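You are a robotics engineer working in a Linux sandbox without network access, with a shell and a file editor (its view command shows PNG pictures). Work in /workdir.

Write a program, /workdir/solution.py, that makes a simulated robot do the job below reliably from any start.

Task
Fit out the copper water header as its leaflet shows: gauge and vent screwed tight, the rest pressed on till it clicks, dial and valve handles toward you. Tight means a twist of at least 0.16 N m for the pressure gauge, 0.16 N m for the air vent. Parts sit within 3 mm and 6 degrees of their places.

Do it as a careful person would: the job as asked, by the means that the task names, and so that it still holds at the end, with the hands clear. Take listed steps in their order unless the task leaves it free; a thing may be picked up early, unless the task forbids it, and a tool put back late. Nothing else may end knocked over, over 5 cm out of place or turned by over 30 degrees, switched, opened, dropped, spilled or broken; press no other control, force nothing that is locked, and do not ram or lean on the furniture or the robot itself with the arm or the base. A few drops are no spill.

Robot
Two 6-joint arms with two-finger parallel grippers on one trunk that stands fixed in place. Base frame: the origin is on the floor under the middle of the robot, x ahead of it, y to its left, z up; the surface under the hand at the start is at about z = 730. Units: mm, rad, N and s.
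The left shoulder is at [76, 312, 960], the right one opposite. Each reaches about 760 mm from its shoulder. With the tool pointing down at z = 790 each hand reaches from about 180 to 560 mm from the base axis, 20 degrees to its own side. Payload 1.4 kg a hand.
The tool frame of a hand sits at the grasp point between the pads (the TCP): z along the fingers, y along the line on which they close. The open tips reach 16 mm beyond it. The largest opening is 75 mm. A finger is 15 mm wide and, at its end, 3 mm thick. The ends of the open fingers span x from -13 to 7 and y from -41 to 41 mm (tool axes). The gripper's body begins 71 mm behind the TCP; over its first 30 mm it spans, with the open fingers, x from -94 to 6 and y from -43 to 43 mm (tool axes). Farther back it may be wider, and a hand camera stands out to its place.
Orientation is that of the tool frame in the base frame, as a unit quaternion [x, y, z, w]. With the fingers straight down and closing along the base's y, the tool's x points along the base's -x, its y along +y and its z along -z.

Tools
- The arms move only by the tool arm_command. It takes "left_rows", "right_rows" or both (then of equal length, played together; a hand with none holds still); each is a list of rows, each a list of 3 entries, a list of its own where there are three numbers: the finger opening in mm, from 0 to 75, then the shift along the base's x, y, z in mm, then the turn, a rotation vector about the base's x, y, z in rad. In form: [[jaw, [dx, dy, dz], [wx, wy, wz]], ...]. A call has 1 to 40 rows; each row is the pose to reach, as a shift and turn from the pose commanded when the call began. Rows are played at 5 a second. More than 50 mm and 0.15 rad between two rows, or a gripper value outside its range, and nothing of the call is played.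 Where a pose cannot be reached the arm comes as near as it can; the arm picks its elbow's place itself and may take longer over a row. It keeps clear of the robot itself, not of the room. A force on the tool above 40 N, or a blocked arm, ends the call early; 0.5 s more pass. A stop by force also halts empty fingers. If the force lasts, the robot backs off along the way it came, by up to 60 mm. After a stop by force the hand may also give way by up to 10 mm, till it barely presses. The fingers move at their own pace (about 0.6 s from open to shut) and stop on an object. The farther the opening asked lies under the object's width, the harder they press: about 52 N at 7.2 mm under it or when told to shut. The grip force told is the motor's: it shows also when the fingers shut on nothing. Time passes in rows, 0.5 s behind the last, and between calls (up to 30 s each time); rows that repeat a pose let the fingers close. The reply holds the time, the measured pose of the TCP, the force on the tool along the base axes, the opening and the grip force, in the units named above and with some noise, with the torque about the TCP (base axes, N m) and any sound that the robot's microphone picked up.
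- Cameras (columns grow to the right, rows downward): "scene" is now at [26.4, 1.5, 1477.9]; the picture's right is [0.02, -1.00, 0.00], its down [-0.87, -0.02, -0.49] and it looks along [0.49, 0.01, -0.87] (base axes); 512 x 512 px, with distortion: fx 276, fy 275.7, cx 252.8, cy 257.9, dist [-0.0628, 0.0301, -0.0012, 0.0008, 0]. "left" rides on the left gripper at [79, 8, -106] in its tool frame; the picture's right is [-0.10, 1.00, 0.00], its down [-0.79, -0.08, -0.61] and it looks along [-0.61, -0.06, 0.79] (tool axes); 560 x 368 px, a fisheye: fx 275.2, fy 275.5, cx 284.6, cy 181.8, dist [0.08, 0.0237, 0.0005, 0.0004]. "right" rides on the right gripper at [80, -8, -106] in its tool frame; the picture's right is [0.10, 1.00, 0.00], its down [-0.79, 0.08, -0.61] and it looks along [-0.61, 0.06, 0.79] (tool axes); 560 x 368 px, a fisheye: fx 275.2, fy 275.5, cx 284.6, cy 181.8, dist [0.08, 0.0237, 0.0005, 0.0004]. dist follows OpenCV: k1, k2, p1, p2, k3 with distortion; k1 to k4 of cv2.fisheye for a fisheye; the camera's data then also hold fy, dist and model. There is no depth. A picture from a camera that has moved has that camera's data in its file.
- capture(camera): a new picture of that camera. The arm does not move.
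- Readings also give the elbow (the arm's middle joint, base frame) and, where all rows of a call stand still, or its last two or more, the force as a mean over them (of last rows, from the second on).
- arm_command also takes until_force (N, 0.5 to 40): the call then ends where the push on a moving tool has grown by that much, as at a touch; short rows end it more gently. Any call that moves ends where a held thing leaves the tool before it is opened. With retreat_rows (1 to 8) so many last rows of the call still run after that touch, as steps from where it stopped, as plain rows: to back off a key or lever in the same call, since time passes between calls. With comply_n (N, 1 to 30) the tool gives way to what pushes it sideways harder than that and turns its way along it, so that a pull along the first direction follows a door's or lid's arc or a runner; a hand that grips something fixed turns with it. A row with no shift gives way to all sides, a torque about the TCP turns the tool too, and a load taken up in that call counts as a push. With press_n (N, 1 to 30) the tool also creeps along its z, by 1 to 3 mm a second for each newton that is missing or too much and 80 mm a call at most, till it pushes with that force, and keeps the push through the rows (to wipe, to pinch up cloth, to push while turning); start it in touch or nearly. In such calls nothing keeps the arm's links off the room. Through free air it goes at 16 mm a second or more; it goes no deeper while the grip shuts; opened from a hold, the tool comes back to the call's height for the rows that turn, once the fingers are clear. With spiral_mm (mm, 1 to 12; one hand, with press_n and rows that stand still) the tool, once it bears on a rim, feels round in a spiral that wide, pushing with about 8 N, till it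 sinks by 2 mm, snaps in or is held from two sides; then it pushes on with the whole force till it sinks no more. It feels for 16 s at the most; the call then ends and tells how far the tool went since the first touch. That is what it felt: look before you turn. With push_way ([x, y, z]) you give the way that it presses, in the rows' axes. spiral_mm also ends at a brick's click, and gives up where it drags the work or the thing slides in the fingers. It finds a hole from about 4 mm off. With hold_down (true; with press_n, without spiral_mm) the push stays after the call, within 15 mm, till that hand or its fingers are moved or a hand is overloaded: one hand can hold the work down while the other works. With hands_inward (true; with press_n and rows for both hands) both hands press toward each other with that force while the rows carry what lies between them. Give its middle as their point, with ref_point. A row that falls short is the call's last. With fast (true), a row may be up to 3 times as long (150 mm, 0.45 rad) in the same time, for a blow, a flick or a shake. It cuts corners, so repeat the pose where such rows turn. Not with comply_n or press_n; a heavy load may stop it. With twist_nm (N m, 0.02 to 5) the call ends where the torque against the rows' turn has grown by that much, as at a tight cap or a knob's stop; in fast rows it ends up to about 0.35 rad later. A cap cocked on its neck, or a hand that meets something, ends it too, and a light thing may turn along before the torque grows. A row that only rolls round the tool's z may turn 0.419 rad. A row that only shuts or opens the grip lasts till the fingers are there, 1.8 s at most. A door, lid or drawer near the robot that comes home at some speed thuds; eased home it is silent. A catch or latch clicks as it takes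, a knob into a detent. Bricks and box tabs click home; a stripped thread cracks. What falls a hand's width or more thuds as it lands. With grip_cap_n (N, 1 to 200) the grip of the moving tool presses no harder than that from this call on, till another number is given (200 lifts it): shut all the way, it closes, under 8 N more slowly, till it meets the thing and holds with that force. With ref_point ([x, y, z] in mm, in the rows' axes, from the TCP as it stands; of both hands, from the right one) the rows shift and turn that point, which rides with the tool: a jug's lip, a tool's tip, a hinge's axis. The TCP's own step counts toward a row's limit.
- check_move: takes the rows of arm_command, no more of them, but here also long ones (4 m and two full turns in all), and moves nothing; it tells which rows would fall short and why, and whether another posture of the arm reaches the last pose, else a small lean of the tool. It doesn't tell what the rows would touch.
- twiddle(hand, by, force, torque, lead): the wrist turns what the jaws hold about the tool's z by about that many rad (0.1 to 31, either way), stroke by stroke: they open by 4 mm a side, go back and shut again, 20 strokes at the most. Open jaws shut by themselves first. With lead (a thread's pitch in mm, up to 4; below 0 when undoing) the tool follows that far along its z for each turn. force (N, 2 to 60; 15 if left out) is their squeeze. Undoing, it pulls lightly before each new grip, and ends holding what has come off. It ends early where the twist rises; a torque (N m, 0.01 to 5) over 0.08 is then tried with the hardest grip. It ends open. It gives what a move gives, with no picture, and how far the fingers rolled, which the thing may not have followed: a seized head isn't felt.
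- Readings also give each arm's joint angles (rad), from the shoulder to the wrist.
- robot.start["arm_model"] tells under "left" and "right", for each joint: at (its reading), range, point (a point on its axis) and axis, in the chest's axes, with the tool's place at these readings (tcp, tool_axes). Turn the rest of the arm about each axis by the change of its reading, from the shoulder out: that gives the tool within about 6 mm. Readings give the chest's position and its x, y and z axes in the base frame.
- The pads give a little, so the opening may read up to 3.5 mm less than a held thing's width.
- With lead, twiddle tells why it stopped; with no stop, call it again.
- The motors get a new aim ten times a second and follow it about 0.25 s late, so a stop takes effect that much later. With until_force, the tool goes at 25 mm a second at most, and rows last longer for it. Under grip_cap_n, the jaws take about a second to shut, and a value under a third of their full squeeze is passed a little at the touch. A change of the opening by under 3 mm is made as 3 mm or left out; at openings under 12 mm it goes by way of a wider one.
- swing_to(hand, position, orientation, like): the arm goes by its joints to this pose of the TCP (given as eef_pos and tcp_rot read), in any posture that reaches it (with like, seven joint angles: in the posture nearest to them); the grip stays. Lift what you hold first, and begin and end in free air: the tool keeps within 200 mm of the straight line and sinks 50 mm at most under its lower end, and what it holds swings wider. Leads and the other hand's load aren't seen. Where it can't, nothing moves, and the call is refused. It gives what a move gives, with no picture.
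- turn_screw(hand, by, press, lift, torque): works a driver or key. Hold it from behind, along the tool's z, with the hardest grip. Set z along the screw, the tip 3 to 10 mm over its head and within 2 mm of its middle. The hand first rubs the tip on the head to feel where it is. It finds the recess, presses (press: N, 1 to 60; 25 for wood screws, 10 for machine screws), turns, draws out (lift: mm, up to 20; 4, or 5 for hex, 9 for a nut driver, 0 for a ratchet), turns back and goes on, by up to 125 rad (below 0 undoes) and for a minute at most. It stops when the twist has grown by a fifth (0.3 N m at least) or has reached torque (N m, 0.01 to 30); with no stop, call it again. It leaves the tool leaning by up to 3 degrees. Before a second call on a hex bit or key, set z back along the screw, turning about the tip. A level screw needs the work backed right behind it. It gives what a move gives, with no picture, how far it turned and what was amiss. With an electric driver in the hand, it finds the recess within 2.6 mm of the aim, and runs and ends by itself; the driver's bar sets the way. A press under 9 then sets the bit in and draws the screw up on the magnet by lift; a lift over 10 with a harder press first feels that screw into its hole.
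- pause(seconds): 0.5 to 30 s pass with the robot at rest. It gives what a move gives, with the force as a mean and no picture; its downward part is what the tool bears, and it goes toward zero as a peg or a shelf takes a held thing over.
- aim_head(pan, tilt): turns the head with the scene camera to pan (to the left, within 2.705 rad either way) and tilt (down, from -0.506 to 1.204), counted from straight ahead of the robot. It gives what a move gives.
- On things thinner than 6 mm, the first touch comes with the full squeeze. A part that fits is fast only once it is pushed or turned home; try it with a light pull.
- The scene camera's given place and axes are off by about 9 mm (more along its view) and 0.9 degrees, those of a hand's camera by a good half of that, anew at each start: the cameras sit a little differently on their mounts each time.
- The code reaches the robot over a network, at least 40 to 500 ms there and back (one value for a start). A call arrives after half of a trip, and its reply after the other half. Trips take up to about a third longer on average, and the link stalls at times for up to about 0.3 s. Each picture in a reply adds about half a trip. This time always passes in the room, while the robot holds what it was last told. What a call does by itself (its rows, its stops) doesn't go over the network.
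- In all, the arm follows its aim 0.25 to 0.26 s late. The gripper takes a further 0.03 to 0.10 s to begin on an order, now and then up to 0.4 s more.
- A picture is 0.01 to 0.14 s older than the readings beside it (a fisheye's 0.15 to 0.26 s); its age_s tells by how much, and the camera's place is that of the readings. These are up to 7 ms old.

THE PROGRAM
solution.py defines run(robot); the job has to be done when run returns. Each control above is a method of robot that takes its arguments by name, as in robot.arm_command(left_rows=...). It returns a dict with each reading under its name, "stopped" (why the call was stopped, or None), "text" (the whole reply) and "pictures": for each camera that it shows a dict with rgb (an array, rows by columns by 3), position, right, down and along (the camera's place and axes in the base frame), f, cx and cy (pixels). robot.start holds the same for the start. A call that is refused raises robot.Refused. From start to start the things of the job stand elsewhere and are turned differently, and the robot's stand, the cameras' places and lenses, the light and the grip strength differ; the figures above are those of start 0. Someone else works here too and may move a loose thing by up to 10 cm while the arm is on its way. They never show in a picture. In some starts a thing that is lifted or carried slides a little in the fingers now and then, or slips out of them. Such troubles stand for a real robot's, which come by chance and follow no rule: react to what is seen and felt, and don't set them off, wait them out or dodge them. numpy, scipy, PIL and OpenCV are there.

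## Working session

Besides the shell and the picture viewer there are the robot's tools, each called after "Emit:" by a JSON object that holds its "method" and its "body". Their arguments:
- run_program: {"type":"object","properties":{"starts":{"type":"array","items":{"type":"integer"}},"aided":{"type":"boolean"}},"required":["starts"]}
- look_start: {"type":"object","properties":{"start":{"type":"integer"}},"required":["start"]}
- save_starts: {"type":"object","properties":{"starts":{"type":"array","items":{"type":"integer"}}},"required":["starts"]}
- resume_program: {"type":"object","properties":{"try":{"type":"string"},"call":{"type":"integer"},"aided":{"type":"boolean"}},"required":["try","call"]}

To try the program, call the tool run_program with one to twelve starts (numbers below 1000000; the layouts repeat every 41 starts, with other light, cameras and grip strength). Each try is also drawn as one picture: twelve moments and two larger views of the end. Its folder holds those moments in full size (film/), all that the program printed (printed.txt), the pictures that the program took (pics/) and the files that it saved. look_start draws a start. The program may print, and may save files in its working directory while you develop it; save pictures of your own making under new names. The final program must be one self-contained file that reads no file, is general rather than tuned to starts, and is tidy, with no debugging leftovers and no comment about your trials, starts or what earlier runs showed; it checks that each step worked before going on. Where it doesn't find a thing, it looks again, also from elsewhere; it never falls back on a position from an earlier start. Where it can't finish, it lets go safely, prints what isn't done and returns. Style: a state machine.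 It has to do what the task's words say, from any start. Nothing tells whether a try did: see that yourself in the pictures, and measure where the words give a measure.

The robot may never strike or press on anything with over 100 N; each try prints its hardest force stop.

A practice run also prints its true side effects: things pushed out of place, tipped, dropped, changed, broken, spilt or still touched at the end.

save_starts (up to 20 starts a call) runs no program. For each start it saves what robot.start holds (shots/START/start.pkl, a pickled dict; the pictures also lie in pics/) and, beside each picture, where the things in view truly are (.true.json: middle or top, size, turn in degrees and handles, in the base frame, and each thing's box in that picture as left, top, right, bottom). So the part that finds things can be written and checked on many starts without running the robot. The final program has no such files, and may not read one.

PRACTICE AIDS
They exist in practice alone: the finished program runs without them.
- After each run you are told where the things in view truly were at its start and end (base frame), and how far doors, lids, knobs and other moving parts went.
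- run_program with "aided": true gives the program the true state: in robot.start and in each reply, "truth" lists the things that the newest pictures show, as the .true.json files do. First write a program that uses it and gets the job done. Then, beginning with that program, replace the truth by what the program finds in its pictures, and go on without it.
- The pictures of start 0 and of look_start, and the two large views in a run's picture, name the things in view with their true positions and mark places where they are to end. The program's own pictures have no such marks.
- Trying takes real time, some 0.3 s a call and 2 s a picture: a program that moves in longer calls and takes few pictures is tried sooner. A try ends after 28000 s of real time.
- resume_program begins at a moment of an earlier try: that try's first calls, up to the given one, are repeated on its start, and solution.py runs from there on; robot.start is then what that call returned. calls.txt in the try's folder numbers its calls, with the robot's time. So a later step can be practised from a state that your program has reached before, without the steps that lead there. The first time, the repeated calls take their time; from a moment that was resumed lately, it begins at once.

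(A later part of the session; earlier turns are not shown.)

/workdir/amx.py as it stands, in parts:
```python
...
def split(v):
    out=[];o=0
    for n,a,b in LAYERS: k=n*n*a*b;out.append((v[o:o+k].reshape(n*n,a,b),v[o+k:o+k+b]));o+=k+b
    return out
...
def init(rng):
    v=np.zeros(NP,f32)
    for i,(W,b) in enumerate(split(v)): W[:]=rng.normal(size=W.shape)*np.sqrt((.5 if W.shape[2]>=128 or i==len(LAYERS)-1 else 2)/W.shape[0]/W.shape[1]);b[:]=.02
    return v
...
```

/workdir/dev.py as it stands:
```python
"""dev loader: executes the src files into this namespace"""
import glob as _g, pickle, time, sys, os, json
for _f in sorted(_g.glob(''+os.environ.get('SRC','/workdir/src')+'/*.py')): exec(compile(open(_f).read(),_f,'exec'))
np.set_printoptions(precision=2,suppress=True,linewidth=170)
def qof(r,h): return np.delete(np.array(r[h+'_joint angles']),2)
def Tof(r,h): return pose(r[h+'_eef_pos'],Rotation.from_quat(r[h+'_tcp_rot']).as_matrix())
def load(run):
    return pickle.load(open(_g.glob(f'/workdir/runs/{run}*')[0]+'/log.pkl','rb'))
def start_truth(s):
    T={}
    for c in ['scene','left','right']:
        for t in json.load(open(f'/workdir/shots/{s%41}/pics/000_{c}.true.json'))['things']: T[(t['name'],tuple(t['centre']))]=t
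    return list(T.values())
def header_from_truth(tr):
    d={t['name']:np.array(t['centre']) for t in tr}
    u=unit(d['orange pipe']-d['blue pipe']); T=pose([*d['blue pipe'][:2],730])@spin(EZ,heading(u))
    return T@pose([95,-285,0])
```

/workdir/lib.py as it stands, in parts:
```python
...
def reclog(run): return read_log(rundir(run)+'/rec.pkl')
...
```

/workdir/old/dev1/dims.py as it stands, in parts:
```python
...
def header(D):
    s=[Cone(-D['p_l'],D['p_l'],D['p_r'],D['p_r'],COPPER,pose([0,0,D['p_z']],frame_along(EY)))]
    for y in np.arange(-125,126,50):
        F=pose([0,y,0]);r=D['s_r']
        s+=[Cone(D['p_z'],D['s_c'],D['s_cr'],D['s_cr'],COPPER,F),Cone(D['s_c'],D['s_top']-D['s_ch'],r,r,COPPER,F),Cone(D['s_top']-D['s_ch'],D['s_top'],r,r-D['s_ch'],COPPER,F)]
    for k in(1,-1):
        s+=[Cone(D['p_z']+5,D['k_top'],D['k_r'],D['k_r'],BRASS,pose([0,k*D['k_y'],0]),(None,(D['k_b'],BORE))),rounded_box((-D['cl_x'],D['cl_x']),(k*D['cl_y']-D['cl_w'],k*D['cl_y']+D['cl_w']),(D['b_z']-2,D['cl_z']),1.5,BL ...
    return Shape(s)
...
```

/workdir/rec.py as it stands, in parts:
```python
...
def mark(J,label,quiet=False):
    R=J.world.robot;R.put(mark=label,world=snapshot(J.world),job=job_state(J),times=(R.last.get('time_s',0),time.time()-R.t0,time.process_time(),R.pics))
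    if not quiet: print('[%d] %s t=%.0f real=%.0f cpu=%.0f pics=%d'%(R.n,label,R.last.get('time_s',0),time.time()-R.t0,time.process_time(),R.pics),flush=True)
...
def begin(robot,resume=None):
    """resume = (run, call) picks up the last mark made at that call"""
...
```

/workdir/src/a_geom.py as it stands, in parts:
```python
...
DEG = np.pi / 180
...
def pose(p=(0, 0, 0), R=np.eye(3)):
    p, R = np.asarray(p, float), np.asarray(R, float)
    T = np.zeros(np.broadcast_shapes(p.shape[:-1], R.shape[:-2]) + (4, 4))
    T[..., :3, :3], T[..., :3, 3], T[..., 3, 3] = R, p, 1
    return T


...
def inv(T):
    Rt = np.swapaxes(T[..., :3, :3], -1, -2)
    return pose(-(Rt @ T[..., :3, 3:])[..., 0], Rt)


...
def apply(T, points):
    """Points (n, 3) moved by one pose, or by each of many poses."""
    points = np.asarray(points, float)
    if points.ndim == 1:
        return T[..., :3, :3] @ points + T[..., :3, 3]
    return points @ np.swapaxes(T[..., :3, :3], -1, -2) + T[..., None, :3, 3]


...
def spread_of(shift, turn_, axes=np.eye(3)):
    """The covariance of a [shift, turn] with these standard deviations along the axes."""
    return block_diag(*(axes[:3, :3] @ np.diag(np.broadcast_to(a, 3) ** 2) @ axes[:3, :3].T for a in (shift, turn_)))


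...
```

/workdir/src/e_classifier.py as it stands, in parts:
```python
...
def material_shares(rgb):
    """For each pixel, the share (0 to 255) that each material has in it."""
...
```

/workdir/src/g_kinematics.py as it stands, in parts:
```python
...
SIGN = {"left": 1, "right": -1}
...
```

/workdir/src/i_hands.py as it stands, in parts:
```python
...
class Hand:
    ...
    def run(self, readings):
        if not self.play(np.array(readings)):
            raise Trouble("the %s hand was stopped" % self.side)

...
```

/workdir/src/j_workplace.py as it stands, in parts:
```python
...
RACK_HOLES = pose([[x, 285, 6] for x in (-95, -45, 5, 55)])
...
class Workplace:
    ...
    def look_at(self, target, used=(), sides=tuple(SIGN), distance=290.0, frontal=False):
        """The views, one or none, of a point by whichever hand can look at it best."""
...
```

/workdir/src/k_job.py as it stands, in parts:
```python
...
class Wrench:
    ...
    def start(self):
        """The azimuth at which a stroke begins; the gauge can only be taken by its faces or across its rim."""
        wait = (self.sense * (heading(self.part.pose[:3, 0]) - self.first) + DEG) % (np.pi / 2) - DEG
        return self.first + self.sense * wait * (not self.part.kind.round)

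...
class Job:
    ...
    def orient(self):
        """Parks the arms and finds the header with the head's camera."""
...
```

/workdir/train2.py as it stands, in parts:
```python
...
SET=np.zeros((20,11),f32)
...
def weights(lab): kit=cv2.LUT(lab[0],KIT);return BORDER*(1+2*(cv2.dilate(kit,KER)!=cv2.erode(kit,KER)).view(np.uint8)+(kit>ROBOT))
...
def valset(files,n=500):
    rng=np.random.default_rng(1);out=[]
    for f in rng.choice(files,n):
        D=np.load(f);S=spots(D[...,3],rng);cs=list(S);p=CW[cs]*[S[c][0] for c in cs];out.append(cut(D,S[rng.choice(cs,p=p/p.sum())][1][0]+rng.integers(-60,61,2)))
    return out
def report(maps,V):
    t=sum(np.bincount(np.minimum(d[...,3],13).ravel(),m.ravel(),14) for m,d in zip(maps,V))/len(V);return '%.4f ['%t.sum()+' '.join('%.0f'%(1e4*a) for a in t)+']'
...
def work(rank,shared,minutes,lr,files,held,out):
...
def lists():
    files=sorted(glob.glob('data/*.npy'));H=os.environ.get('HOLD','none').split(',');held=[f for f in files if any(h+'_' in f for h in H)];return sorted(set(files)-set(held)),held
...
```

```bash
cd /workdir && cat > t/v4.py <<'E'
import lib,train2 as T,numpy as np,cv2
V=T.valset(T.lists()[1]);maps=[]
for d in V:
    p=(lib.material_shares(np.ascontiguousarray(d[...,:3])).astype(np.float32)+.05)/255.55;l=cv2.split(d)[3:];f=l[2]/255
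    maps.append(T.weights(l)*(-f*np.log((p*T.SET[l[0]]).sum(-1))-(1-f)*np.log((p*T.SET[l[1]]).sum(-1))-T.ENT[l[2]]))
print(T.report(maps,V))
E
HOLD=start143 ./py t/v4.py; cat > /tmp/pf.py <<'E'
import train2 as T,cProfile,pstats,numpy as np,multiprocessing as mp
sh=mp.RawArray('f',T.NP);np.frombuffer(sh,'f')[:]=T.init(np.random.default_rng(0))
cProfile.run("T.work(1,sh,.25,.003,T.lists()[0],[],'/tmp/x')",'/tmp/prof');pstats.Stats('/tmp/prof').sort_stats('tottime').print_stats(16)
E
./py /tmp/pf.py | tail -22 | cut -c1-150
```

```text
0.1623 [52 335 155 126 175 209 114 121 50 109 68 0 0 110]
   Ordered by: internal time
   List reduced from 302 to 16 due to restriction <16>

   ncalls  tottime  percall  cumtime  percall filename:lineno(function)
        1    6.068    6.068   15.840   15.840 /workdir/train2.py:61(work)
     1536    3.744    0.002    4.470    0.003 /workdir/train2.py:41(feed)
     3456    0.691    0.000    0.748    0.000 /workdir/train2.py:57(ortho)
      480    0.684    0.001    0.686    0.001 {built-in method numpy.fromfile}
      384    0.549    0.001    0.549    0.001 {method 'take' of 'numpy.ndarray' objects}
     5010    0.339    0.000    0.339    0.000 {method 'nonzero' of 'numpy.ndarray' objects}
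     1536    0.288    0.000    1.271    0.001 /workdir/train2.py:21(augment)
     1536    0.221    0.000    0.221    0.000 {split}
      480    0.207    0.000    0.705    0.001 /workdir/train2.py:14(spots)
     1728    0.184    0.000    0.264    0.000 /workdir/amx.py:10(bf)
     3917    0.171    0.000    0.171    0.000 {LUT}
     1072    0.142    0.000    0.142    0.000 {GaussianBlur}
     1920    0.129    0.000    0.129    0.000 {method 'read' of '_io.BufferedReader' objects}
     5415    0.119    0.000    0.119    0.000 {merge}
     1536    0.119    0.000    0.254    0.000 /workdir/train2.py:39(weights)
     2927    0.118    0.000    0.118    0.000 {transform}
```

```bash
cd /workdir && (HOLD=start143 nohup ./py train2.py 25 0.003 1 m1.pkl > tr_m1.txt 2>&1 &); cat t/full.py; cat rec.py; cat build.py; cat dev.py | head -40
```

```text
def run(robot):
    J=begin(robot,RESUME);R=J.world.robot;state=State[R.label];line=''
    while state is not State.DONE:
        mark(J,state.name,True)
        try: new=J.step(state)
        except Exception: print('CRASH [%d]'%R.n,traceback.format_exc()[-900:]);break
        if new is State.RECOVER: print('  ^ [%d]'%R.n,J.part and J.part.name)
        if J.troubles>12 and new is State.RECOVER: print('too many troubles');break
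        state=new
    mark(J,'END')


# ======== dev only ========
import pickle, os, time, sys, traceback
np.set_printoptions(precision=2, suppress=True, linewidth=170)
def snapshot(W):
    return dict(parts=[{k:list(v) if isinstance(v,list) else v for k,v in p.__dict__.items() if k not in ('shape','kind','base')} for p in W.parts],
                hands={s:dict(arm=(h.arm.error.copy(),h.arm.spread.copy()),fingers=(h.fingers.pose,h.fingers.spread),part=h.part and W.parts.index(h.part),
                              rest={k:v for k,v in h.__dict__.items() if k not in('robot','arm','fingers','part')}) for s,h in W.hands.items()},
                side=W.hand.side,header=W.header and W.header.pose, leaflet=W.leaflet and W.leaflet.pose)
def restore(W,S):
    for p,d in zip(W.parts,S['parts']): p.__dict__.update(d);p.goes=p.__dict__.pop('presses',p.goes)
    for s,h in W.hands.items():
        d=S['hands'][s];h.arm.error,h.arm.spread=(a.copy() for a in d['arm']);h.fingers.pose,h.fingers.spread=d['fingers'];h.part=None if d['part'] is None else W.parts[d['part']];h.__dict__.update(d['rest'])
    W.fixed=W.fixed[:1];W.hand=W.hands[S.get('side','left')]
    if S['header'] is not None:
        W.header,W.leaflet=Thing(HEADER,S['header'],FIRM),Thing(LEAFLET,S['leaflet']);W.fixed+=[W.header,Thing(TIMBER,S['header']),W.leaflet]
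def job_state(J):
    def enc(v):
        if isinstance(v,Part): return ('PART',J.world.parts.index(v))
        if isinstance(v,Hand): return ('HAND',v.side)
        if isinstance(v,list): return [enc(a) for a in v]
        if type(v).__name__=='State': return ('STATE',v.name)
        if isinstance(v,Route): return ('ROUTE',v.spots,v.errand)
        return v
    return {k:enc(v) for k,v in J.__dict__.items() if k not in('world','views')}
def job_restore(J,d):
    def dec(v):
        if isinstance(v,tuple) and v and isinstance(v[0],str) and v[0] in('PART','HAND','STATE'): return J.world.parts[v[1]] if v[0]=='PART' else J.world.hands[v[1]] if v[0]=='HAND' else State[v[1]]
        if isinstance(v,list): return [dec(a) for a in v]
        return v
    J.__dict__.update({k:dec(v) for k,v in d.items() if k!='hand'})
    if d.get('hand'): J.world.hand=dec(d['hand'])
    if isinstance(J.route,tuple): W=J.world;J.route=Route({s:h.arm for s,h in W.hands.items()},W.room(J.part),J.part.kind,W.place(J.part),*J.route[1:])
def read_log(path):
    out=[]
    with open(path,'rb') as f:
        while True:
            try: out.append(pickle.load(f))
            except Exception: return out
class Rec:
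    def __init__(s,robot):
        s.r=robot;s.start=robot.start;s.Refused=robot.Refused;s.n=0;s.f=open('rec.pkl','wb');s.W=None;s.last=robot.start;s.t0=time.time();s.truth={};s.pics=0;s.label='ORIENT'
    def put(s,**k): pickle.dump(dict(n=s.n,**k),s.f);s.f.flush()
    def __getattr__(s,name):
        def call(**k):
            before=snapshot(s.W) if name=='capture' and s.W else None
            r=getattr(s.r,name)(**k);s.n+=1;d=dict(r);d.pop('arm_model',None)
            if name=='capture':
                s.pics+=1;d['pictures']={c:dict(p,rgb=cv2.imencode('.png',p['rgb'])[1]) for c,p in r['pictures'].items()}
                s.truth=r.get('truth')
            else: s.last=r
            s.put(call=name,args=k,reply=d,before=before);return r
        return call
def mark(J,label,quiet=False):
    R=J.world.robot;R.put(mark=label,world=snapshot(J.world),job=job_state(J),times=(R.last.get('time_s',0),time.time()-R.t0,time.process_time(),R.pics))
    if not quiet: print('[%d] %s t=%.0f real=%.0f cpu=%.0f pics=%d'%(R.n,label,R.last.get('time_s',0),time.time()-R.t0,time.process_time(),R.pics),flush=True)
_look=Workplace.look
def _look_logged(W,hand,*a,**k):
    v=_look(W,hand,*a,**k)
    if isinstance(W.robot,Rec): W.robot.put(view=v.pose,side=hand.side,sure=v.sure,world=snapshot(W),caller=sys._getframe(1).f_code.co_name)
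    return v
Workplace.look=_look_logged
def begin(robot,resume=None):
    """resume = (run, call) picks up the last mark made at that call"""
    R=Rec(robot)
    if resume:
        L=read_log('/workdir/runs/%s/rec.pkl'%resume[0]);m=[e for e in L if 'mark' in e and e['n']==resume[1]][0]
        first=L[0]['start'];R.start=first;J=Job(R);restore(J.world,m['world']);job_restore(J,m['job']);R.n=m['n'];R.label=m['mark']
    else: J=Job(R)
    R.put(start={k:v for k,v in R.start.items() if k!='arm_model'});R.W=J.world
    return J
def deg(d): return np.concatenate([d[:3],d[3:]/DEG])
"""build.py final | build.py dev FILE [RUN CALL]"""
import glob,sys
src='\n\n'.join(open(f).read() for f in sorted(glob.glob('/workdir/src/*.py')))
if sys.argv[1]=='dev':
    src+=open('/workdir/rec.py').read()+'\nRESUME=%r\n'%((sys.argv[3],int(sys.argv[4])) if len(sys.argv)>3 else None,)+open(sys.argv[2]).read()
open('/workdir/solution.py','w').write(src);compile(src,'s','exec');print(len(src.splitlines()),'lines')
"""dev loader: executes the src files into this namespace"""
import glob as _g, pickle, time, sys, os, json
for _f in sorted(_g.glob(''+os.environ.get('SRC','/workdir/src')+'/*.py')): exec(compile(open(_f).read(),_f,'exec'))
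np.set_printoptions(precision=2,suppress=True,linewidth=170)
def qof(r,h): return np.delete(np.array(r[h+'_joint angles']),2)
def Tof(r,h): return pose(r[h+'_eef_pos'],Rotation.from_quat(r[h+'_tcp_rot']).as_matrix())
def load(run):
    return pickle.load(open(_g.glob(f'/workdir/runs/{run}*')[0]+'/log.pkl','rb'))
def start_truth(s):
    T={}
    for c in ['scene','left','right']:
        for t in json.load(open(f'/workdir/shots/{s%41}/pics/000_{c}.true.json'))['things']: T[(t['name'],tuple(t['centre']))]=t
    return list(T.values())
def header_from_truth(tr):
    d={t['name']:np.array(t['centre']) for t in tr}
    u=unit(d['orange pipe']-d['blue pipe']); T=pose([*d['blue pipe'][:2],730])@spin(EZ,heading(u))
    return T@pose([95,-285,0])
```

```bash
cd /workdir && cat > t/collect.py <<'E'
def run(robot):
    J=begin(robot);R=J.world.robot;W=J.world;rng=np.random.default_rng(int(abs(robot.start['left_eef_pos'][0])*10))
    J.orient();mark(J,'SURVEY',True);truth={}
    for p,T in zip(W.parts[-4:],RACK_HOLES[::-1]): p.pose=W.header.pose@T;p.spread=spread_of(1,DEG);p.fitted=p.seated=True
    W.confirm=lambda *a:None
    def note():
        for t in R.truth or []: truth[t['name'],round(t['centre'][0]/25)*('cap' in t['name'])]=t
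    note()
    for s,g in SIGN.items(): W.look_at(apply(W.header.pose,[0,g*60,15]),(),(s,));note()
    N={'pressure gauge':4,'white valve':3,'white pipe':2,'air vent':1,'stop cap':1};H=inv(W.header.pose)
    for t in sorted(truth.values(),key=lambda t:apply(H,t['centre'])[1]):
        used=[]
        for k in range(N.get(t['name'],1 if 'valve' in t['name'] else 0)):
            try: used+=[v.eye for v in W.look_at(np.array(t['centre'])+rng.normal(size=3)*[25,25,0],used,distance=rng.uniform(170,290),frontal=rng.random()<.35)]
            except Trouble as e: print(e);return
    mark(J,'END')
E
./py build.py dev t/collect.py; ./py -c "
from lib import *
for r in ['045_start161','045_start149']: print([e['times'] for e in reclog(r) if 'mark' in e][-1])
print(sorted(set(t['name'] for t in start_truth(3))))"; (sleep 150; top -b -n 2 -d 30 | tail -22 | head -16 > /tmp/top.txt) > /dev/null 2>&1 &
```

```text
3187 lines
(1806.9, 3167.696310043335, 272.269350678, 218)
(1837.3, 3238.907021045685, 239.791197078, 214)
['air vent', 'blue pipe', 'blue valve', 'orange pipe', 'orange valve', 'pressure gauge', 'red crank', 'red pipe', 'red valve', 'stop cap', 'thumb nut', 'white pipe', 'white valve']
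```

Emit:
{"method": "run_program", "body": {"starts": [205,206,207,208,209,210,211,212,213,214,215,216], "aided": true}}

```text
start 205: the program ran to its end; ended at 93 s after 41 calls; force stops 0; side effects: none; picture: runs/046_start205/film.png
truly, at the start (base frame, mm): red valve middle [587.0, 55.0, 741.0], turned -91.0 degrees; red pipe middle [515.0, 265.0, 781.0], turned 90.0 degrees; blue valve middle [604.0, -237.0, 741.0], turned -159.0 degrees; blue pipe middle [415.0, 265.0, 781.0], turned 90.0 degrees; white valve middle [597.0, -128.0, 741.0], turned -172.0 degrees; white pipe middle [465.0, 265.0, 781.0], turned 90.0 degrees; orange valve middle [587.0, 157.0, 741.0], turned -24.0 degrees; orange pipe middle [565.0, 265.0, 781.0], turned 90.0 degrees; stop cap middle [602.0, -58.0, 745.0], turned -147.0 degrees; stop cap middle [432.0, -202.0, 745.0], turned -142.0 degrees; pressure gauge middle [451.0, 19.0, 746.0], turned 155.0 degrees; air vent middle [431.0, -34.0, 746.0], turned 1.0 degrees; clear cover middle [370.0, 558.0, 746.0], turned -90.0 degrees; thumb nut middle [405.0, 385.0, 737.0], turned 90.0 degrees; thumb nut middle [475.0, 385.0, 737.0], turned 90.0 degrees; turntable base middle [485.0, 558.0, 758.0], turned -90.0 degrees
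truly, at the end (base frame, mm): red valve middle [587.0, 55.0, 741.0], turned -91.0 degrees; red pipe middle [515.0, 265.0, 781.0], turned 90.0 degrees; blue valve middle [604.0, -237.0, 741.0], turned -159.0 degrees; blue pipe middle [415.0, 265.0, 781.0], turned 90.0 degrees; white valve middle [597.0, -128.0, 741.0], turned -172.0 degrees; white pipe middle [465.0, 265.0, 781.0], turned 90.0 degrees; orange valve middle [587.0, 157.0, 741.0], turned -24.0 degrees; orange pipe middle [565.0, 265.0, 781.0], turned 90.0 degrees; stop cap middle [602.0, -58.0, 745.0], turned -147.0 degrees; stop cap middle [432.0, -202.0, 745.0], turned -142.0 degrees; pressure gauge middle [451.0, 19.0, 746.0], turned 155.0 degrees; air vent middle [431.0, -34.0, 746.0], turned 1.0 degrees; thumb nut middle [475.0, 385.0, 737.0], turned 90.0 degrees; thumb nut middle [405.0, 385.0, 737.0], turned 90.0 degrees; red crank middle [585.0, 378.0, 745.0], turned -90.0 degrees; green gear middle [620.0, 495.0, 760.0], turned -50.0 degrees
[41] END t=93 real=147 cpu=13 pics=18

start 206: the program ran to its end; ended at 93 s after 37 calls; force stops 0; side effects: none; picture: runs/046_start206/film.png
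truly, at the start (base frame, mm): red valve middle [395.0, 143.0, 741.0], turned -44.0 degrees; red pipe middle [565.0, 165.0, 781.0], turned 90.0 degrees; blue valve middle [653.0, -122.0, 741.0], turned 4.0 degrees; blue pipe middle [465.0, 165.0, 781.0], turned 90.0 degrees; white valve middle [401.0, -183.0, 741.0], turned 163.0 degrees; white pipe middle [515.0, 165.0, 781.0], turned 90.0 degrees; orange valve middle [386.0, 19.0, 741.0], turned -179.0 degrees; orange pipe middle [615.0, 165.0, 781.0], turned 90.0 degrees; stop cap middle [390.0, -111.0, 745.0], turned -4.0 degrees; stop cap middle [517.0, -443.0, 745.0], turned 35.0 degrees; pressure gauge middle [630.0, -182.0, 749.0], turned -86.0 degrees; air vent middle [486.0, -112.0, 746.0], turned -88.0 degrees; clear cover middle [420.0, 457.0, 746.0], turned -90.0 degrees; thumb nut middle [455.0, 285.0, 737.0], turned 90.0 degrees; turntable base middle [535.0, 457.0, 758.0], turned -90.0 degrees; thumb nut middle [525.0, 285.0, 737.0], turned 90.0 degrees
truly, at the end (base frame, mm): red valve middle [395.0, 143.0, 741.0], turned -44.0 degrees; red pipe middle [565.0, 165.0, 781.0], turned 90.0 degrees; blue valve middle [653.0, -122.0, 741.0], turned 4.0 degrees; blue pipe middle [465.0, 165.0, 781.0], turned 90.0 degrees; white valve middle [401.0, -183.0, 741.0], turned 163.0 degrees; white pipe middle [515.0, 165.0, 781.0], turned 90.0 degrees; orange valve middle [386.0, 19.0, 741.0], turned -179.0 degrees; orange pipe middle [615.0, 165.0, 781.0], turned 90.0 degrees; stop cap middle [390.0, -111.0, 745.0], turned -4.0 degrees; stop cap middle [517.0, -443.0, 745.0], turned 35.0 degrees; pressure gauge middle [630.0, -182.0, 749.0], turned -86.0 degrees; air vent middle [486.0, -112.0, 746.0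], turned -88.0 degrees; thumb nut middle [455.0, 285.0, 737.0], turned 90.0 degrees; thumb nut middle [525.0, 285.0, 737.0], turned 90.0 degrees; red crank middle [635.0, 277.0, 745.0], turned -90.0 degrees; clear cover middle [420.0, 457.0, 746.0], turned -90.0 degrees
[37] END t=92 real=138 cpu=12 pics=17

start 207: the program ran to its end; ended at 106 s after 40 calls; force stops 0; side effects: none; picture: runs/046_start207/film.png
truly, at the start (base frame, mm): red valve middle [456.0, -240.0, 741.0], turned -32.0 degrees; red pipe middle [365.0, 165.0, 781.0], turned 90.0 degrees; blue valve middle [201.0, 108.0, 741.0], turned -133.0 degrees; blue pipe middle [265.0, 165.0, 781.0], turned 90.0 degrees; white valve middle [342.0, -452.0, 741.0], turned -92.0 degrees; white pipe middle [315.0, 165.0, 781.0], turned 90.0 degrees; orange valve middle [417.0, -146.0, 743.0], turned 165.0 degrees; orange pipe middle [415.0, 165.0, 781.0], turned 90.0 degrees; stop cap middle [478.0, 151.0, 745.0], turned 162.0 degrees; stop cap middle [316.0, -364.0, 745.0], turned 3.0 degrees; pressure gauge middle [312.0, -284.0, 749.0], turned -11.0 degrees; air vent middle [458.0, -301.0, 746.0], turned -145.0 degrees; thumb nut middle [255.0, 285.0, 737.0], turned 90.0 degrees; thumb nut middle [325.0, 285.0, 737.0], turned 90.0 degrees; red crank middle [435.0, 277.0, 745.0], turned -90.0 degrees; leaflet middle [652.0, -32.0, 863.0], turned -80.0 degrees
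truly, at the end (base frame, mm): red valve middle [456.0, -240.0, 741.0], turned -32.0 degrees; red pipe middle [365.0, 165.0, 781.0], turned 90.0 degrees; blue valve middle [201.0, 108.0, 741.0], turned -133.0 degrees; blue pipe middle [265.0, 165.0, 781.0], turned 90.0 degrees; white valve middle [342.0, -452.0, 741.0], turned -92.0 degrees; white pipe middle [315.0, 165.0, 781.0], turned 90.0 degrees; orange valve middle [417.0, -146.0, 743.0], turned 165.0 degrees; orange pipe middle [415.0, 165.0, 781.0], turned 90.0 degrees; stop cap middle [478.0, 151.0, 745.0], turned 162.0 degrees; stop cap middle [316.0, -364.0, 745.0], turned 3.0 degrees; pressure gauge middle [312.0, -284.0, 749.0], turned -11.0 degrees; air vent middle [458.0, -301.0, 746.0], turned -145.0 degrees; thumb nut middle [255.0, 285.0, 737.0], turned 90.0 degrees; thumb nut middle [325.0, 285.0, 737.0], turned 90.0 degrees; red crank middle [435.0, 277.0, 745.0], turned -90.0 degrees; clear cover middle [220.0, 457.0, 746.0], turned -90.0 degrees
[40] END t=105 real=157 cpu=12 pics=18

start 208: the program ran to its end; ended at 101 s after 42 calls; force stops 0; side effects: none; picture: runs/046_start208/film.png
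truly, at the start (base frame, mm): red valve middle [533.0, -308.0, 741.0], turned -49.0 degrees; red pipe middle [465.0, 215.0, 781.0], turned 90.0 degrees; blue valve middle [325.0, -21.0, 741.0], turned -159.0 degrees; blue pipe middle [365.0, 215.0, 781.0], turned 90.0 degrees; white valve middle [579.0, -339.0, 741.0], turned 16.0 degrees; white pipe middle [415.0, 215.0, 781.0], turned 90.0 degrees; orange valve middle [339.0, -118.0, 741.0], turned 1.0 degrees; orange pipe middle [515.0, 215.0, 781.0], turned 90.0 degrees; stop cap middle [396.0, -161.0, 745.0], turned 52.0 degrees; stop cap middle [543.0, -105.0, 745.0], turned -99.0 degrees; pressure gauge middle [596.0, -287.0, 741.0], turned -113.0 degrees; air vent middle [421.0, -314.0, 746.0], turned -84.0 degrees; thumb nut middle [355.0, 335.0, 737.0], turned 90.0 degrees; thumb nut middle [425.0, 335.0, 737.0], turned 90.0 degrees; red crank middle [535.0, 327.0, 745.0], turned -90.0 degrees
truly, at the end (base frame, mm): red valve middle [533.0, -308.0, 741.0], turned -49.0 degrees; red pipe middle [465.0, 215.0, 781.0], turned 90.0 degrees; blue valve middle [325.0, -21.0, 741.0], turned -159.0 degrees; blue pipe middle [365.0, 215.0, 781.0], turned 90.0 degrees; white valve middle [579.0, -339.0, 741.0], turned 16.0 degrees; white pipe middle [415.0, 215.0, 781.0], turned 90.0 degrees; orange valve middle [339.0, -118.0, 741.0], turned 1.0 degrees; orange pipe middle [515.0, 215.0, 781.0], turned 90.0 degrees; stop cap middle [396.0, -161.0, 745.0], turned 52.0 degrees; stop cap middle [543.0, -105.0, 745.0], turned -99.0 degrees; pressure gauge middle [596.0, -287.0, 741.0], turned -113.0 degrees; air vent middle [421.0, -314.0, 746.0], turned -84.0 degrees; thumb nut middle [425.0, 335.0, 737.0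], turned 90.0 degrees; thumb nut middle [355.0, 335.0, 737.0], turned 90.0 degrees; red crank middle [535.0, 327.0, 745.0], turned -90.0 degrees; green gear middle [570.0, 445.0, 760.0], turned -50.0 degrees
[42] END t=101 real=153 cpu=12 pics=18

start 209: the program ran to its end; ended at 100 s after 40 calls; force stops 0; side effects: none; picture: runs/046_start209/film.png
truly, at the start (base frame, mm): red valve middle [501.0, 136.0, 741.0], turned -26.0 degrees; red pipe middle [565.0, 315.0, 781.0], turned 90.0 degrees; blue valve middle [453.0, 223.0, 741.0], turned -179.0 degrees; blue pipe middle [465.0, 315.0, 781.0], turned 90.0 degrees; white valve middle [378.0, -216.0, 741.0], turned 153.0 degrees; white pipe middle [515.0, 315.0, 781.0], turned 90.0 degrees; orange valve middle [419.0, -12.0, 741.0], turned 90.0 degrees; orange pipe middle [615.0, 315.0, 781.0], turned 90.0 degrees; stop cap middle [421.0, 135.0, 745.0], turned -43.0 degrees; stop cap middle [679.0, 100.0, 745.0], turned 155.0 degrees; pressure gauge middle [453.0, -204.0, 741.0], turned 77.0 degrees; air vent middle [473.0, -65.0, 746.0], turned 57.0 degrees; clear cover middle [420.0, 608.0, 746.0], turned -90.0 degrees; thumb nut middle [455.0, 435.0, 737.0], turned 90.0 degrees; thumb nut middle [525.0, 435.0, 737.0], turned 90.0 degrees; turntable base middle [535.0, 608.0, 758.0], turned -90.0 degrees
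truly, at the end (base frame, mm): red valve middle [501.0, 136.0, 741.0], turned -26.0 degrees; red pipe middle [565.0, 315.0, 781.0], turned 90.0 degrees; blue valve middle [453.0, 223.0, 741.0], turned -179.0 degrees; blue pipe middle [465.0, 315.0, 781.0], turned 90.0 degrees; white valve middle [378.0, -216.0, 741.0], turned 153.0 degrees; white pipe middle [515.0, 315.0, 781.0], turned 90.0 degrees; orange valve middle [419.0, -12.0, 741.0], turned 90.0 degrees; orange pipe middle [615.0, 315.0, 781.0], turned 90.0 degrees; stop cap middle [421.0, 135.0, 745.0], turned -43.0 degrees; stop cap middle [679.0, 100.0, 745.0], turned 155.0 degrees; pressure gauge middle [453.0, -204.0, 741.0], turned 77.0 degrees; air vent middle [473.0, -65.0, 746.0], turned 57.0 degrees; thumb nut middle [525.0, 435.0, 737.0], turned 90.0 degrees; thumb nut middle [455.0, 435.0, 737.0], turned 90.0 degrees; red crank middle [635.0, 428.0, 745.0], turned -90.0 degrees; green gear middle [670.0, 545.0, 760.0], turned -50.0 degrees
[40] END t=99 real=146 cpu=12 pics=18

start 210: the program ran to its end; ended at 99 s after 41 calls; force stops 0; side effects: none; picture: runs/046_start210/film.png
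truly, at the start (base frame, mm): red valve middle [539.0, -209.0, 741.0], turned -147.0 degrees; red pipe middle [465.0, 315.0, 781.0], turned 90.0 degrees; blue valve middle [403.0, 92.0, 742.0], turned 13.0 degrees; blue pipe middle [365.0, 315.0, 781.0], turned 90.0 degrees; white valve middle [596.0, -29.0, 741.0], turned -9.0 degrees; white pipe middle [415.0, 315.0, 781.0], turned 90.0 degrees; orange valve middle [402.0, 270.0, 743.0], turned -102.0 degrees; orange pipe middle [515.0, 315.0, 781.0], turned 90.0 degrees; stop cap middle [562.0, 51.0, 745.0], turned -86.0 degrees; stop cap middle [293.0, -257.0, 745.0], turned -178.0 degrees; pressure gauge middle [400.0, -202.0, 741.0], turned -107.0 degrees; air vent middle [501.0, -300.0, 746.0], turned -16.0 degrees; thumb nut middle [355.0, 435.0, 737.0], turned 90.0 degrees; thumb nut middle [425.0, 435.0, 737.0], turned 90.0 degrees; red crank middle [535.0, 428.0, 745.0], turned -90.0 degrees
truly, at the end (base frame, mm): red valve middle [539.0, -209.0, 741.0], turned -147.0 degrees; red pipe middle [465.0, 315.0, 781.0], turned 90.0 degrees; blue valve middle [403.0, 92.0, 742.0], turned 13.0 degrees; blue pipe middle [365.0, 315.0, 781.0], turned 90.0 degrees; white valve middle [596.0, -29.0, 741.0], turned -9.0 degrees; white pipe middle [415.0, 315.0, 781.0], turned 90.0 degrees; orange valve middle [402.0, 270.0, 743.0], turned -102.0 degrees; orange pipe middle [515.0, 315.0, 781.0], turned 90.0 degrees; stop cap middle [562.0, 51.0, 745.0], turned -86.0 degrees; stop cap middle [293.0, -257.0, 745.0], turned -178.0 degrees; pressure gauge middle [400.0, -202.0, 741.0], turned -107.0 degrees; air vent middle [501.0, -300.0, 746.0], turned -16.0 degrees; thumb nut middle [425.0, 435.0, 737.0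], turned 90.0 degrees; thumb nut middle [355.0, 435.0, 737.0], turned 90.0 degrees; red crank middle [535.0, 428.0, 745.0], turned -90.0 degrees; green gear middle [570.0, 545.0, 760.0], turned -50.0 degrees
[41] END t=98 real=140 cpu=12 pics=18

start 211: the program ran to its end; ended at 136 s after 47 calls; force stops 0; side effects: none; picture: runs/046_start211/film.png
truly, at the start (base frame, mm): red valve middle [334.0, -334.0, 741.0], turned 151.0 degrees; red pipe middle [515.0, 215.0, 781.0], turned 90.0 degrees; blue valve middle [685.0, 228.0, 741.0], turned -179.0 degrees; blue pipe middle [415.0, 215.0, 781.0], turned 90.0 degrees; white valve middle [364.0, 140.0, 741.0], turned 142.0 degrees; white pipe middle [465.0, 215.0, 781.0], turned 90.0 degrees; orange valve middle [440.0, 79.0, 741.0], turned 161.0 degrees; orange pipe middle [565.0, 215.0, 781.0], turned 90.0 degrees; stop cap middle [418.0, -60.0, 745.0], turned -16.0 degrees; stop cap middle [330.0, -233.0, 745.0], turned 98.0 degrees; pressure gauge middle [564.0, -131.0, 747.0], turned -16.0 degrees; air vent middle [443.0, -134.0, 746.0], turned 60.0 degrees; clear cover middle [370.0, 507.0, 746.0], turned -90.0 degrees; thumb nut middle [405.0, 335.0, 737.0], turned 90.0 degrees; turntable base middle [485.0, 507.0, 758.0], turned -90.0 degrees; thumb nut middle [475.0, 335.0, 737.0], turned 90.0 degrees
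truly, at the end (base frame, mm): red valve middle [334.0, -334.0, 741.0], turned 151.0 degrees; red pipe middle [515.0, 215.0, 781.0], turned 90.0 degrees; blue valve middle [685.0, 228.0, 741.0], turned -179.0 degrees; blue pipe middle [415.0, 215.0, 781.0], turned 90.0 degrees; white valve middle [364.0, 140.0, 741.0], turned 142.0 degrees; white pipe middle [465.0, 215.0, 781.0], turned 90.0 degrees; orange valve middle [440.0, 79.0, 741.0], turned 161.0 degrees; orange pipe middle [565.0, 215.0, 781.0], turned 90.0 degrees; stop cap middle [418.0, -60.0, 745.0], turned -16.0 degrees; stop cap middle [330.0, -233.0, 745.0], turned 98.0 degrees; pressure gauge middle [564.0, -131.0, 747.0], turned -16.0 degrees; air vent middle [443.0, -134.0, 746.0], turned 60.0 degrees; red crank middle [585.0, 327.0, 745.0], turned -90.0 degrees; thumb nut middle [475.0, 335.0, 737.0], turned 90.0 degrees; green gear middle [620.0, 445.0, 760.0], turned -50.0 degrees; thumb nut middle [405.0, 335.0, 737.0], turned 90.0 degrees
[47] END t=135 real=179 cpu=14 pics=18

start 212: the program ran to its end; ended at 123 s after 44 calls; force stops 0; side effects: none; picture: runs/046_start212/film.png
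truly, at the start (base frame, mm): red valve middle [573.0, 171.0, 741.0], turned 137.0 degrees; red pipe middle [465.0, 315.0, 781.0], turned 90.0 degrees; blue valve middle [518.0, -135.0, 743.0], turned 153.0 degrees; blue pipe middle [365.0, 315.0, 781.0], turned 90.0 degrees; white valve middle [580.0, -14.0, 741.0], turned 24.0 degrees; white pipe middle [415.0, 315.0, 781.0], turned 90.0 degrees; orange valve middle [355.0, 367.0, 741.0], turned -106.0 degrees; orange pipe middle [515.0, 315.0, 781.0], turned 90.0 degrees; stop cap middle [343.0, 182.0, 745.0], turned -140.0 degrees; stop cap middle [278.0, 51.0, 745.0], turned 149.0 degrees; pressure gauge middle [364.0, -4.0, 741.0], turned 75.0 degrees; air vent middle [355.0, -168.0, 746.0], turned 7.0 degrees; thumb nut middle [355.0, 435.0, 737.0], turned 90.0 degrees; thumb nut middle [425.0, 435.0, 737.0], turned 90.0 degrees; red crank middle [535.0, 427.0, 745.0], turned -90.0 degrees; clear cover middle [320.0, 607.0, 746.0], turned -90.0 degrees
truly, at the end (base frame, mm): red valve middle [573.0, 171.0, 741.0], turned 137.0 degrees; red pipe middle [465.0, 315.0, 781.0], turned 90.0 degrees; blue valve middle [518.0, -135.0, 743.0], turned 153.0 degrees; blue pipe middle [365.0, 315.0, 781.0], turned 90.0 degrees; white valve middle [580.0, -14.0, 741.0], turned 24.0 degrees; white pipe middle [415.0, 315.0, 781.0], turned 90.0 degrees; orange valve middle [355.0, 367.0, 741.0], turned -106.0 degrees; orange pipe middle [515.0, 315.0, 781.0], turned 90.0 degrees; stop cap middle [343.0, 182.0, 745.0], turned -140.0 degrees; stop cap middle [278.0, 51.0, 745.0], turned 149.0 degrees; pressure gauge middle [364.0, -4.0, 741.0], turned 75.0 degrees; air vent middle [355.0, -168.0, 746.0], turned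 7.0 degrees; thumb nut middle [425.0, 435.0, 737.0], turned 90.0 degrees; thumb nut middle [355.0, 435.0, 737.0], turned 90.0 degrees; red crank middle [535.0, 427.0, 745.0], turned -90.0 degrees; turntable base middle [435.0, 607.0, 758.0], turned -90.0 degrees
[44] END t=122 real=159 cpu=13 pics=18

start 213: the program ran to its end; ended at 92 s after 40 calls; force stops 0; side effects: none; picture: runs/046_start213/film.png
truly, at the start (base frame, mm): red valve middle [293.0, 26.0, 741.0], turned 81.0 degrees; red pipe middle [465.0, 165.0, 781.0], turned 90.0 degrees; blue valve middle [390.0, 80.0, 741.0], turned -153.0 degrees; blue pipe middle [365.0, 165.0, 781.0], turned 90.0 degrees; white valve middle [306.0, -327.0, 741.0], turned -138.0 degrees; white pipe middle [415.0, 165.0, 781.0], turned 90.0 degrees; orange valve middle [278.0, -416.0, 741.0], turned 172.0 degrees; orange pipe middle [515.0, 165.0, 781.0], turned 90.0 degrees; stop cap middle [348.0, -213.0, 745.0], turned -178.0 degrees; stop cap middle [555.0, -55.0, 745.0], turned -111.0 degrees; pressure gauge middle [356.0, -78.0, 741.0], turned -70.0 degrees; air vent middle [532.0, -362.0, 746.0], turned 78.0 degrees; clear cover middle [320.0, 458.0, 746.0], turned -90.0 degrees; turntable base middle [435.0, 458.0, 758.0], turned -90.0 degrees; thumb nut middle [355.0, 285.0, 737.0], turned 90.0 degrees; thumb nut middle [425.0, 285.0, 737.0], turned 90.0 degrees
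truly, at the end (base frame, mm): red valve middle [293.0, 26.0, 741.0], turned 81.0 degrees; red pipe middle [465.0, 165.0, 781.0], turned 90.0 degrees; blue valve middle [390.0, 80.0, 741.0], turned -153.0 degrees; blue pipe middle [365.0, 165.0, 781.0], turned 90.0 degrees; white valve middle [306.0, -327.0, 741.0], turned -138.0 degrees; white pipe middle [415.0, 165.0, 781.0], turned 90.0 degrees; orange valve middle [278.0, -416.0, 741.0], turned 172.0 degrees; orange pipe middle [515.0, 165.0, 781.0], turned 90.0 degrees; stop cap middle [348.0, -213.0, 745.0], turned -178.0 degrees; stop cap middle [555.0, -55.0, 745.0], turned -111.0 degrees; pressure gauge middle [356.0, -78.0, 741.0], turned -70.0 degrees; air vent middle [532.0, -362.0, 746.0], turned 78.0 degrees; thumb nut middle [425.0, 285.0, 737.0], turned 90.0 degrees; thumb nut middle [355.0, 285.0, 737.0], turned 90.0 degrees; red crank middle [535.0, 278.0, 745.0], turned -90.0 degrees; green gear middle [570.0, 395.0, 760.0], turned -50.0 degrees
[40] END t=92 real=142 cpu=13 pics=18

start 214: the program ran to its end; ended at 135 s after 46 calls; force stops 0; side effects: none; picture: runs/046_start214/film.png
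truly, at the start (base frame, mm): red valve middle [351.0, -195.0, 741.0], turned 73.0 degrees; red pipe middle [515.0, 215.0, 781.0], turned 90.0 degrees; blue valve middle [454.0, 78.0, 742.0], turned -9.0 degrees; blue pipe middle [415.0, 215.0, 781.0], turned 90.0 degrees; white valve middle [617.0, -106.0, 741.0], turned -88.0 degrees; white pipe middle [465.0, 215.0, 781.0], turned 90.0 degrees; orange valve middle [334.0, 226.0, 741.0], turned -14.0 degrees; orange pipe middle [565.0, 215.0, 781.0], turned 90.0 degrees; stop cap middle [347.0, 106.0, 745.0], turned -106.0 degrees; stop cap middle [647.0, -44.0, 745.0], turned -168.0 degrees; pressure gauge middle [575.0, -218.0, 741.0], turned -10.0 degrees; air vent middle [287.0, -380.0, 746.0], turned 9.0 degrees; thumb nut middle [405.0, 335.0, 737.0], turned 90.0 degrees; thumb nut middle [475.0, 335.0, 737.0], turned 90.0 degrees; red crank middle [585.0, 327.0, 745.0], turned -90.0 degrees
truly, at the end (base frame, mm): red valve middle [351.0, -195.0, 741.0], turned 73.0 degrees; blue valve middle [454.0, 78.0, 742.0], turned -9.0 degrees; blue pipe middle [415.0, 215.0, 781.0], turned 90.0 degrees; white valve middle [617.0, -106.0, 741.0], turned -88.0 degrees; white pipe middle [465.0, 215.0, 781.0], turned 90.0 degrees; orange valve middle [334.0, 226.0, 741.0], turned -14.0 degrees; stop cap middle [347.0, 106.0, 745.0], turned -106.0 degrees; stop cap middle [647.0, -44.0, 745.0], turned -168.0 degrees; pressure gauge middle [575.0, -218.0, 741.0], turned -10.0 degrees; air vent middle [287.0, -380.0, 746.0], turned 9.0 degrees; thumb nut middle [405.0, 335.0, 737.0], turned 90.0 degrees; thumb nut middle [475.0, 335.0, 737.0], turned 90.0 degrees; red crank middle [585.0, 327.0, 745.0], turned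 -90.0 degrees; clear cover middle [370.0, 507.0, 746.0], turned -90.0 degrees; turntable base middle [485.0, 507.0, 758.0], turned -90.0 degrees; green gear middle [620.0, 445.0, 760.0], turned -50.0 degrees
[46] END t=134 real=170 cpu=13 pics=18

start 215: the program ran to its end; ended at 132 s after 43 calls; force stops 0; side effects: none; picture: runs/046_start215/film.png
truly, at the start (base frame, mm): red valve middle [404.0, -38.0, 742.0], turned -9.0 degrees; red pipe middle [465.0, 215.0, 781.0], turned 90.0 degrees; blue valve middle [276.0, -10.0, 741.0], turned 144.0 degrees; blue pipe middle [365.0, 215.0, 781.0], turned 90.0 degrees; white valve middle [374.0, -136.0, 741.0], turned -19.0 degrees; white pipe middle [415.0, 215.0, 781.0], turned 90.0 degrees; orange valve middle [522.0, 31.0, 741.0], turned 8.0 degrees; orange pipe middle [515.0, 215.0, 781.0], turned 90.0 degrees; stop cap middle [282.0, -84.0, 745.0], turned -78.0 degrees; stop cap middle [320.0, -254.0, 745.0], turned -57.0 degrees; pressure gauge middle [526.0, -55.0, 741.0], turned -173.0 degrees; air vent middle [428.0, -306.0, 757.0], turned 130.0 degrees; thumb nut middle [355.0, 335.0, 737.0], turned 90.0 degrees; thumb nut middle [425.0, 335.0, 737.0], turned 90.0 degrees; red crank middle [535.0, 328.0, 745.0], turned -90.0 degrees
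truly, at the end (base frame, mm): red valve middle [404.0, -38.0, 742.0], turned -9.0 degrees; red pipe middle [465.0, 215.0, 781.0], turned 90.0 degrees; blue valve middle [276.0, -10.0, 741.0], turned 144.0 degrees; blue pipe middle [365.0, 215.0, 781.0], turned 90.0 degrees; white valve middle [374.0, -136.0, 741.0], turned -19.0 degrees; white pipe middle [415.0, 215.0, 781.0], turned 90.0 degrees; orange valve middle [522.0, 31.0, 741.0], turned 8.0 degrees; orange pipe middle [515.0, 215.0, 781.0], turned 90.0 degrees; stop cap middle [282.0, -84.0, 745.0], turned -78.0 degrees; stop cap middle [320.0, -254.0, 745.0], turned -57.0 degrees; pressure gauge middle [526.0, -55.0, 741.0], turned -173.0 degrees; air vent middle [428.0, -306.0, 757.0], turned 130.0 degrees; thumb nut middle [425.0, 335.0, 737.0], turned 90.0 degrees; thumb nut middle [355.0, 335.0, 737.0], turned 90.0 degrees; red crank middle [535.0, 328.0, 745.0], turned -90.0 degrees; green gear middle [570.0, 445.0, 760.0], turned -50.0 degrees
[43] END t=132 real=164 cpu=13 pics=17

start 216: the program ran to its end; ended at 92 s after 40 calls; force stops 0; side effects: none; picture: runs/046_start216/film.png
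truly, at the start (base frame, mm): red valve middle [256.0, -122.0, 741.0], turned -28.0 degrees; red pipe middle [365.0, 265.0, 781.0], turned 90.0 degrees; blue valve middle [276.0, -204.0, 741.0], turned -96.0 degrees; blue pipe middle [265.0, 265.0, 781.0], turned 90.0 degrees; white valve middle [494.0, -232.0, 741.0], turned 16.0 degrees; white pipe middle [315.0, 265.0, 781.0], turned 90.0 degrees; orange valve middle [456.0, -47.0, 741.0], turned -48.0 degrees; orange pipe middle [415.0, 265.0, 781.0], turned 90.0 degrees; stop cap middle [248.0, 107.0, 745.0], turned 135.0 degrees; stop cap middle [412.0, -240.0, 745.0], turned 120.0 degrees; pressure gauge middle [198.0, -334.0, 741.0], turned 151.0 degrees; air vent middle [570.0, -206.0, 746.0], turned 66.0 degrees; leaflet middle [674.0, -73.0, 863.0], turned -77.0 degrees; thumb nut middle [255.0, 385.0, 737.0], turned 90.0 degrees; thumb nut middle [325.0, 385.0, 737.0], turned 90.0 degrees; red crank middle [435.0, 377.0, 745.0], turned -90.0 degrees
truly, at the end (base frame, mm): red valve middle [256.0, -122.0, 741.0], turned -28.0 degrees; red pipe middle [365.0, 265.0, 781.0], turned 90.0 degrees; blue valve middle [276.0, -204.0, 741.0], turned -96.0 degrees; blue pipe middle [265.0, 265.0, 781.0], turned 90.0 degrees; white valve middle [494.0, -232.0, 741.0], turned 16.0 degrees; white pipe middle [315.0, 265.0, 781.0], turned 90.0 degrees; orange valve middle [456.0, -47.0, 741.0], turned -48.0 degrees; orange pipe middle [415.0, 265.0, 781.0], turned 90.0 degrees; stop cap middle [248.0, 107.0, 745.0], turned 135.0 degrees; stop cap middle [412.0, -240.0, 745.0], turned 120.0 degrees; pressure gauge middle [198.0, -334.0, 741.0], turned 151.0 degrees; air vent middle [570.0, -206.0, 746.0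], turned 66.0 degrees; thumb nut middle [255.0, 385.0, 737.0], turned 90.0 degrees; thumb nut middle [325.0, 385.0, 737.0], turned 90.0 degrees; red crank middle [435.0, 377.0, 745.0], turned -90.0 degrees; clear cover middle [220.0, 557.0, 746.0], turned -90.0 degrees
[40] END t=91 real=136 cpu=13 pics=18
```

```bash
cd /workdir && sleep 560; cat tr_m1.txt; grep -v skip lab2d.txt
```

```text
4328 257
806 0.05 0.9642 0.3861 [1128 401 242 305 191 323 139 124 47 366 201 0 0 393]
1457 0.10 0.4431 0.2780 [570 533 207 124 222 197 123 123 49 165 92 0 0 375]
2104 0.16 0.4148 0.2171 [249 304 211 168 163 257 123 92 98 180 101 0 0 226]
2891 0.21 0.4226 0.1982 [182 395 271 131 143 176 166 70 48 150 111 0 0 139]
3885 0.26 0.3534 0.1754 [114 449 120 87 165 213 104 79 45 148 78 0 0 152]
4864 0.32 0.3158 0.1769 [65 419 163 105 176 204 117 92 57 204 61 0 0 105]
5701 0.37 0.2870 0.1630 [134 273 132 140 167 196 130 62 27 173 77 0 0 119]
6522 0.42 0.2812 0.1642 [41 431 190 128 193 149 134 86 66 82 51 0 0 90]
7388 0.47 0.2756 0.1997 [567 331 140 107 164 155 93 92 33 91 73 0 0 150]
8220 0.52 0.2506 0.1419 [105 310 109 61 131 171 142 74 43 106 54 0 0 112]
9203 0.58 0.2572 0.1300 [80 259 122 107 173 120 121 53 34 74 49 0 0 106]
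045_start143 257 of 546 bad 0 208s
045_start154 179 of 283 bad 0 144s
045_start125 175 of 200 bad 0 155s
045_start126 196 of 254 bad 0 207s
045_start129 194 of 211 bad 0 244s
045_start137 240 of 273 bad 0 222s
045_start138 203 of 266 bad 0 210s
```

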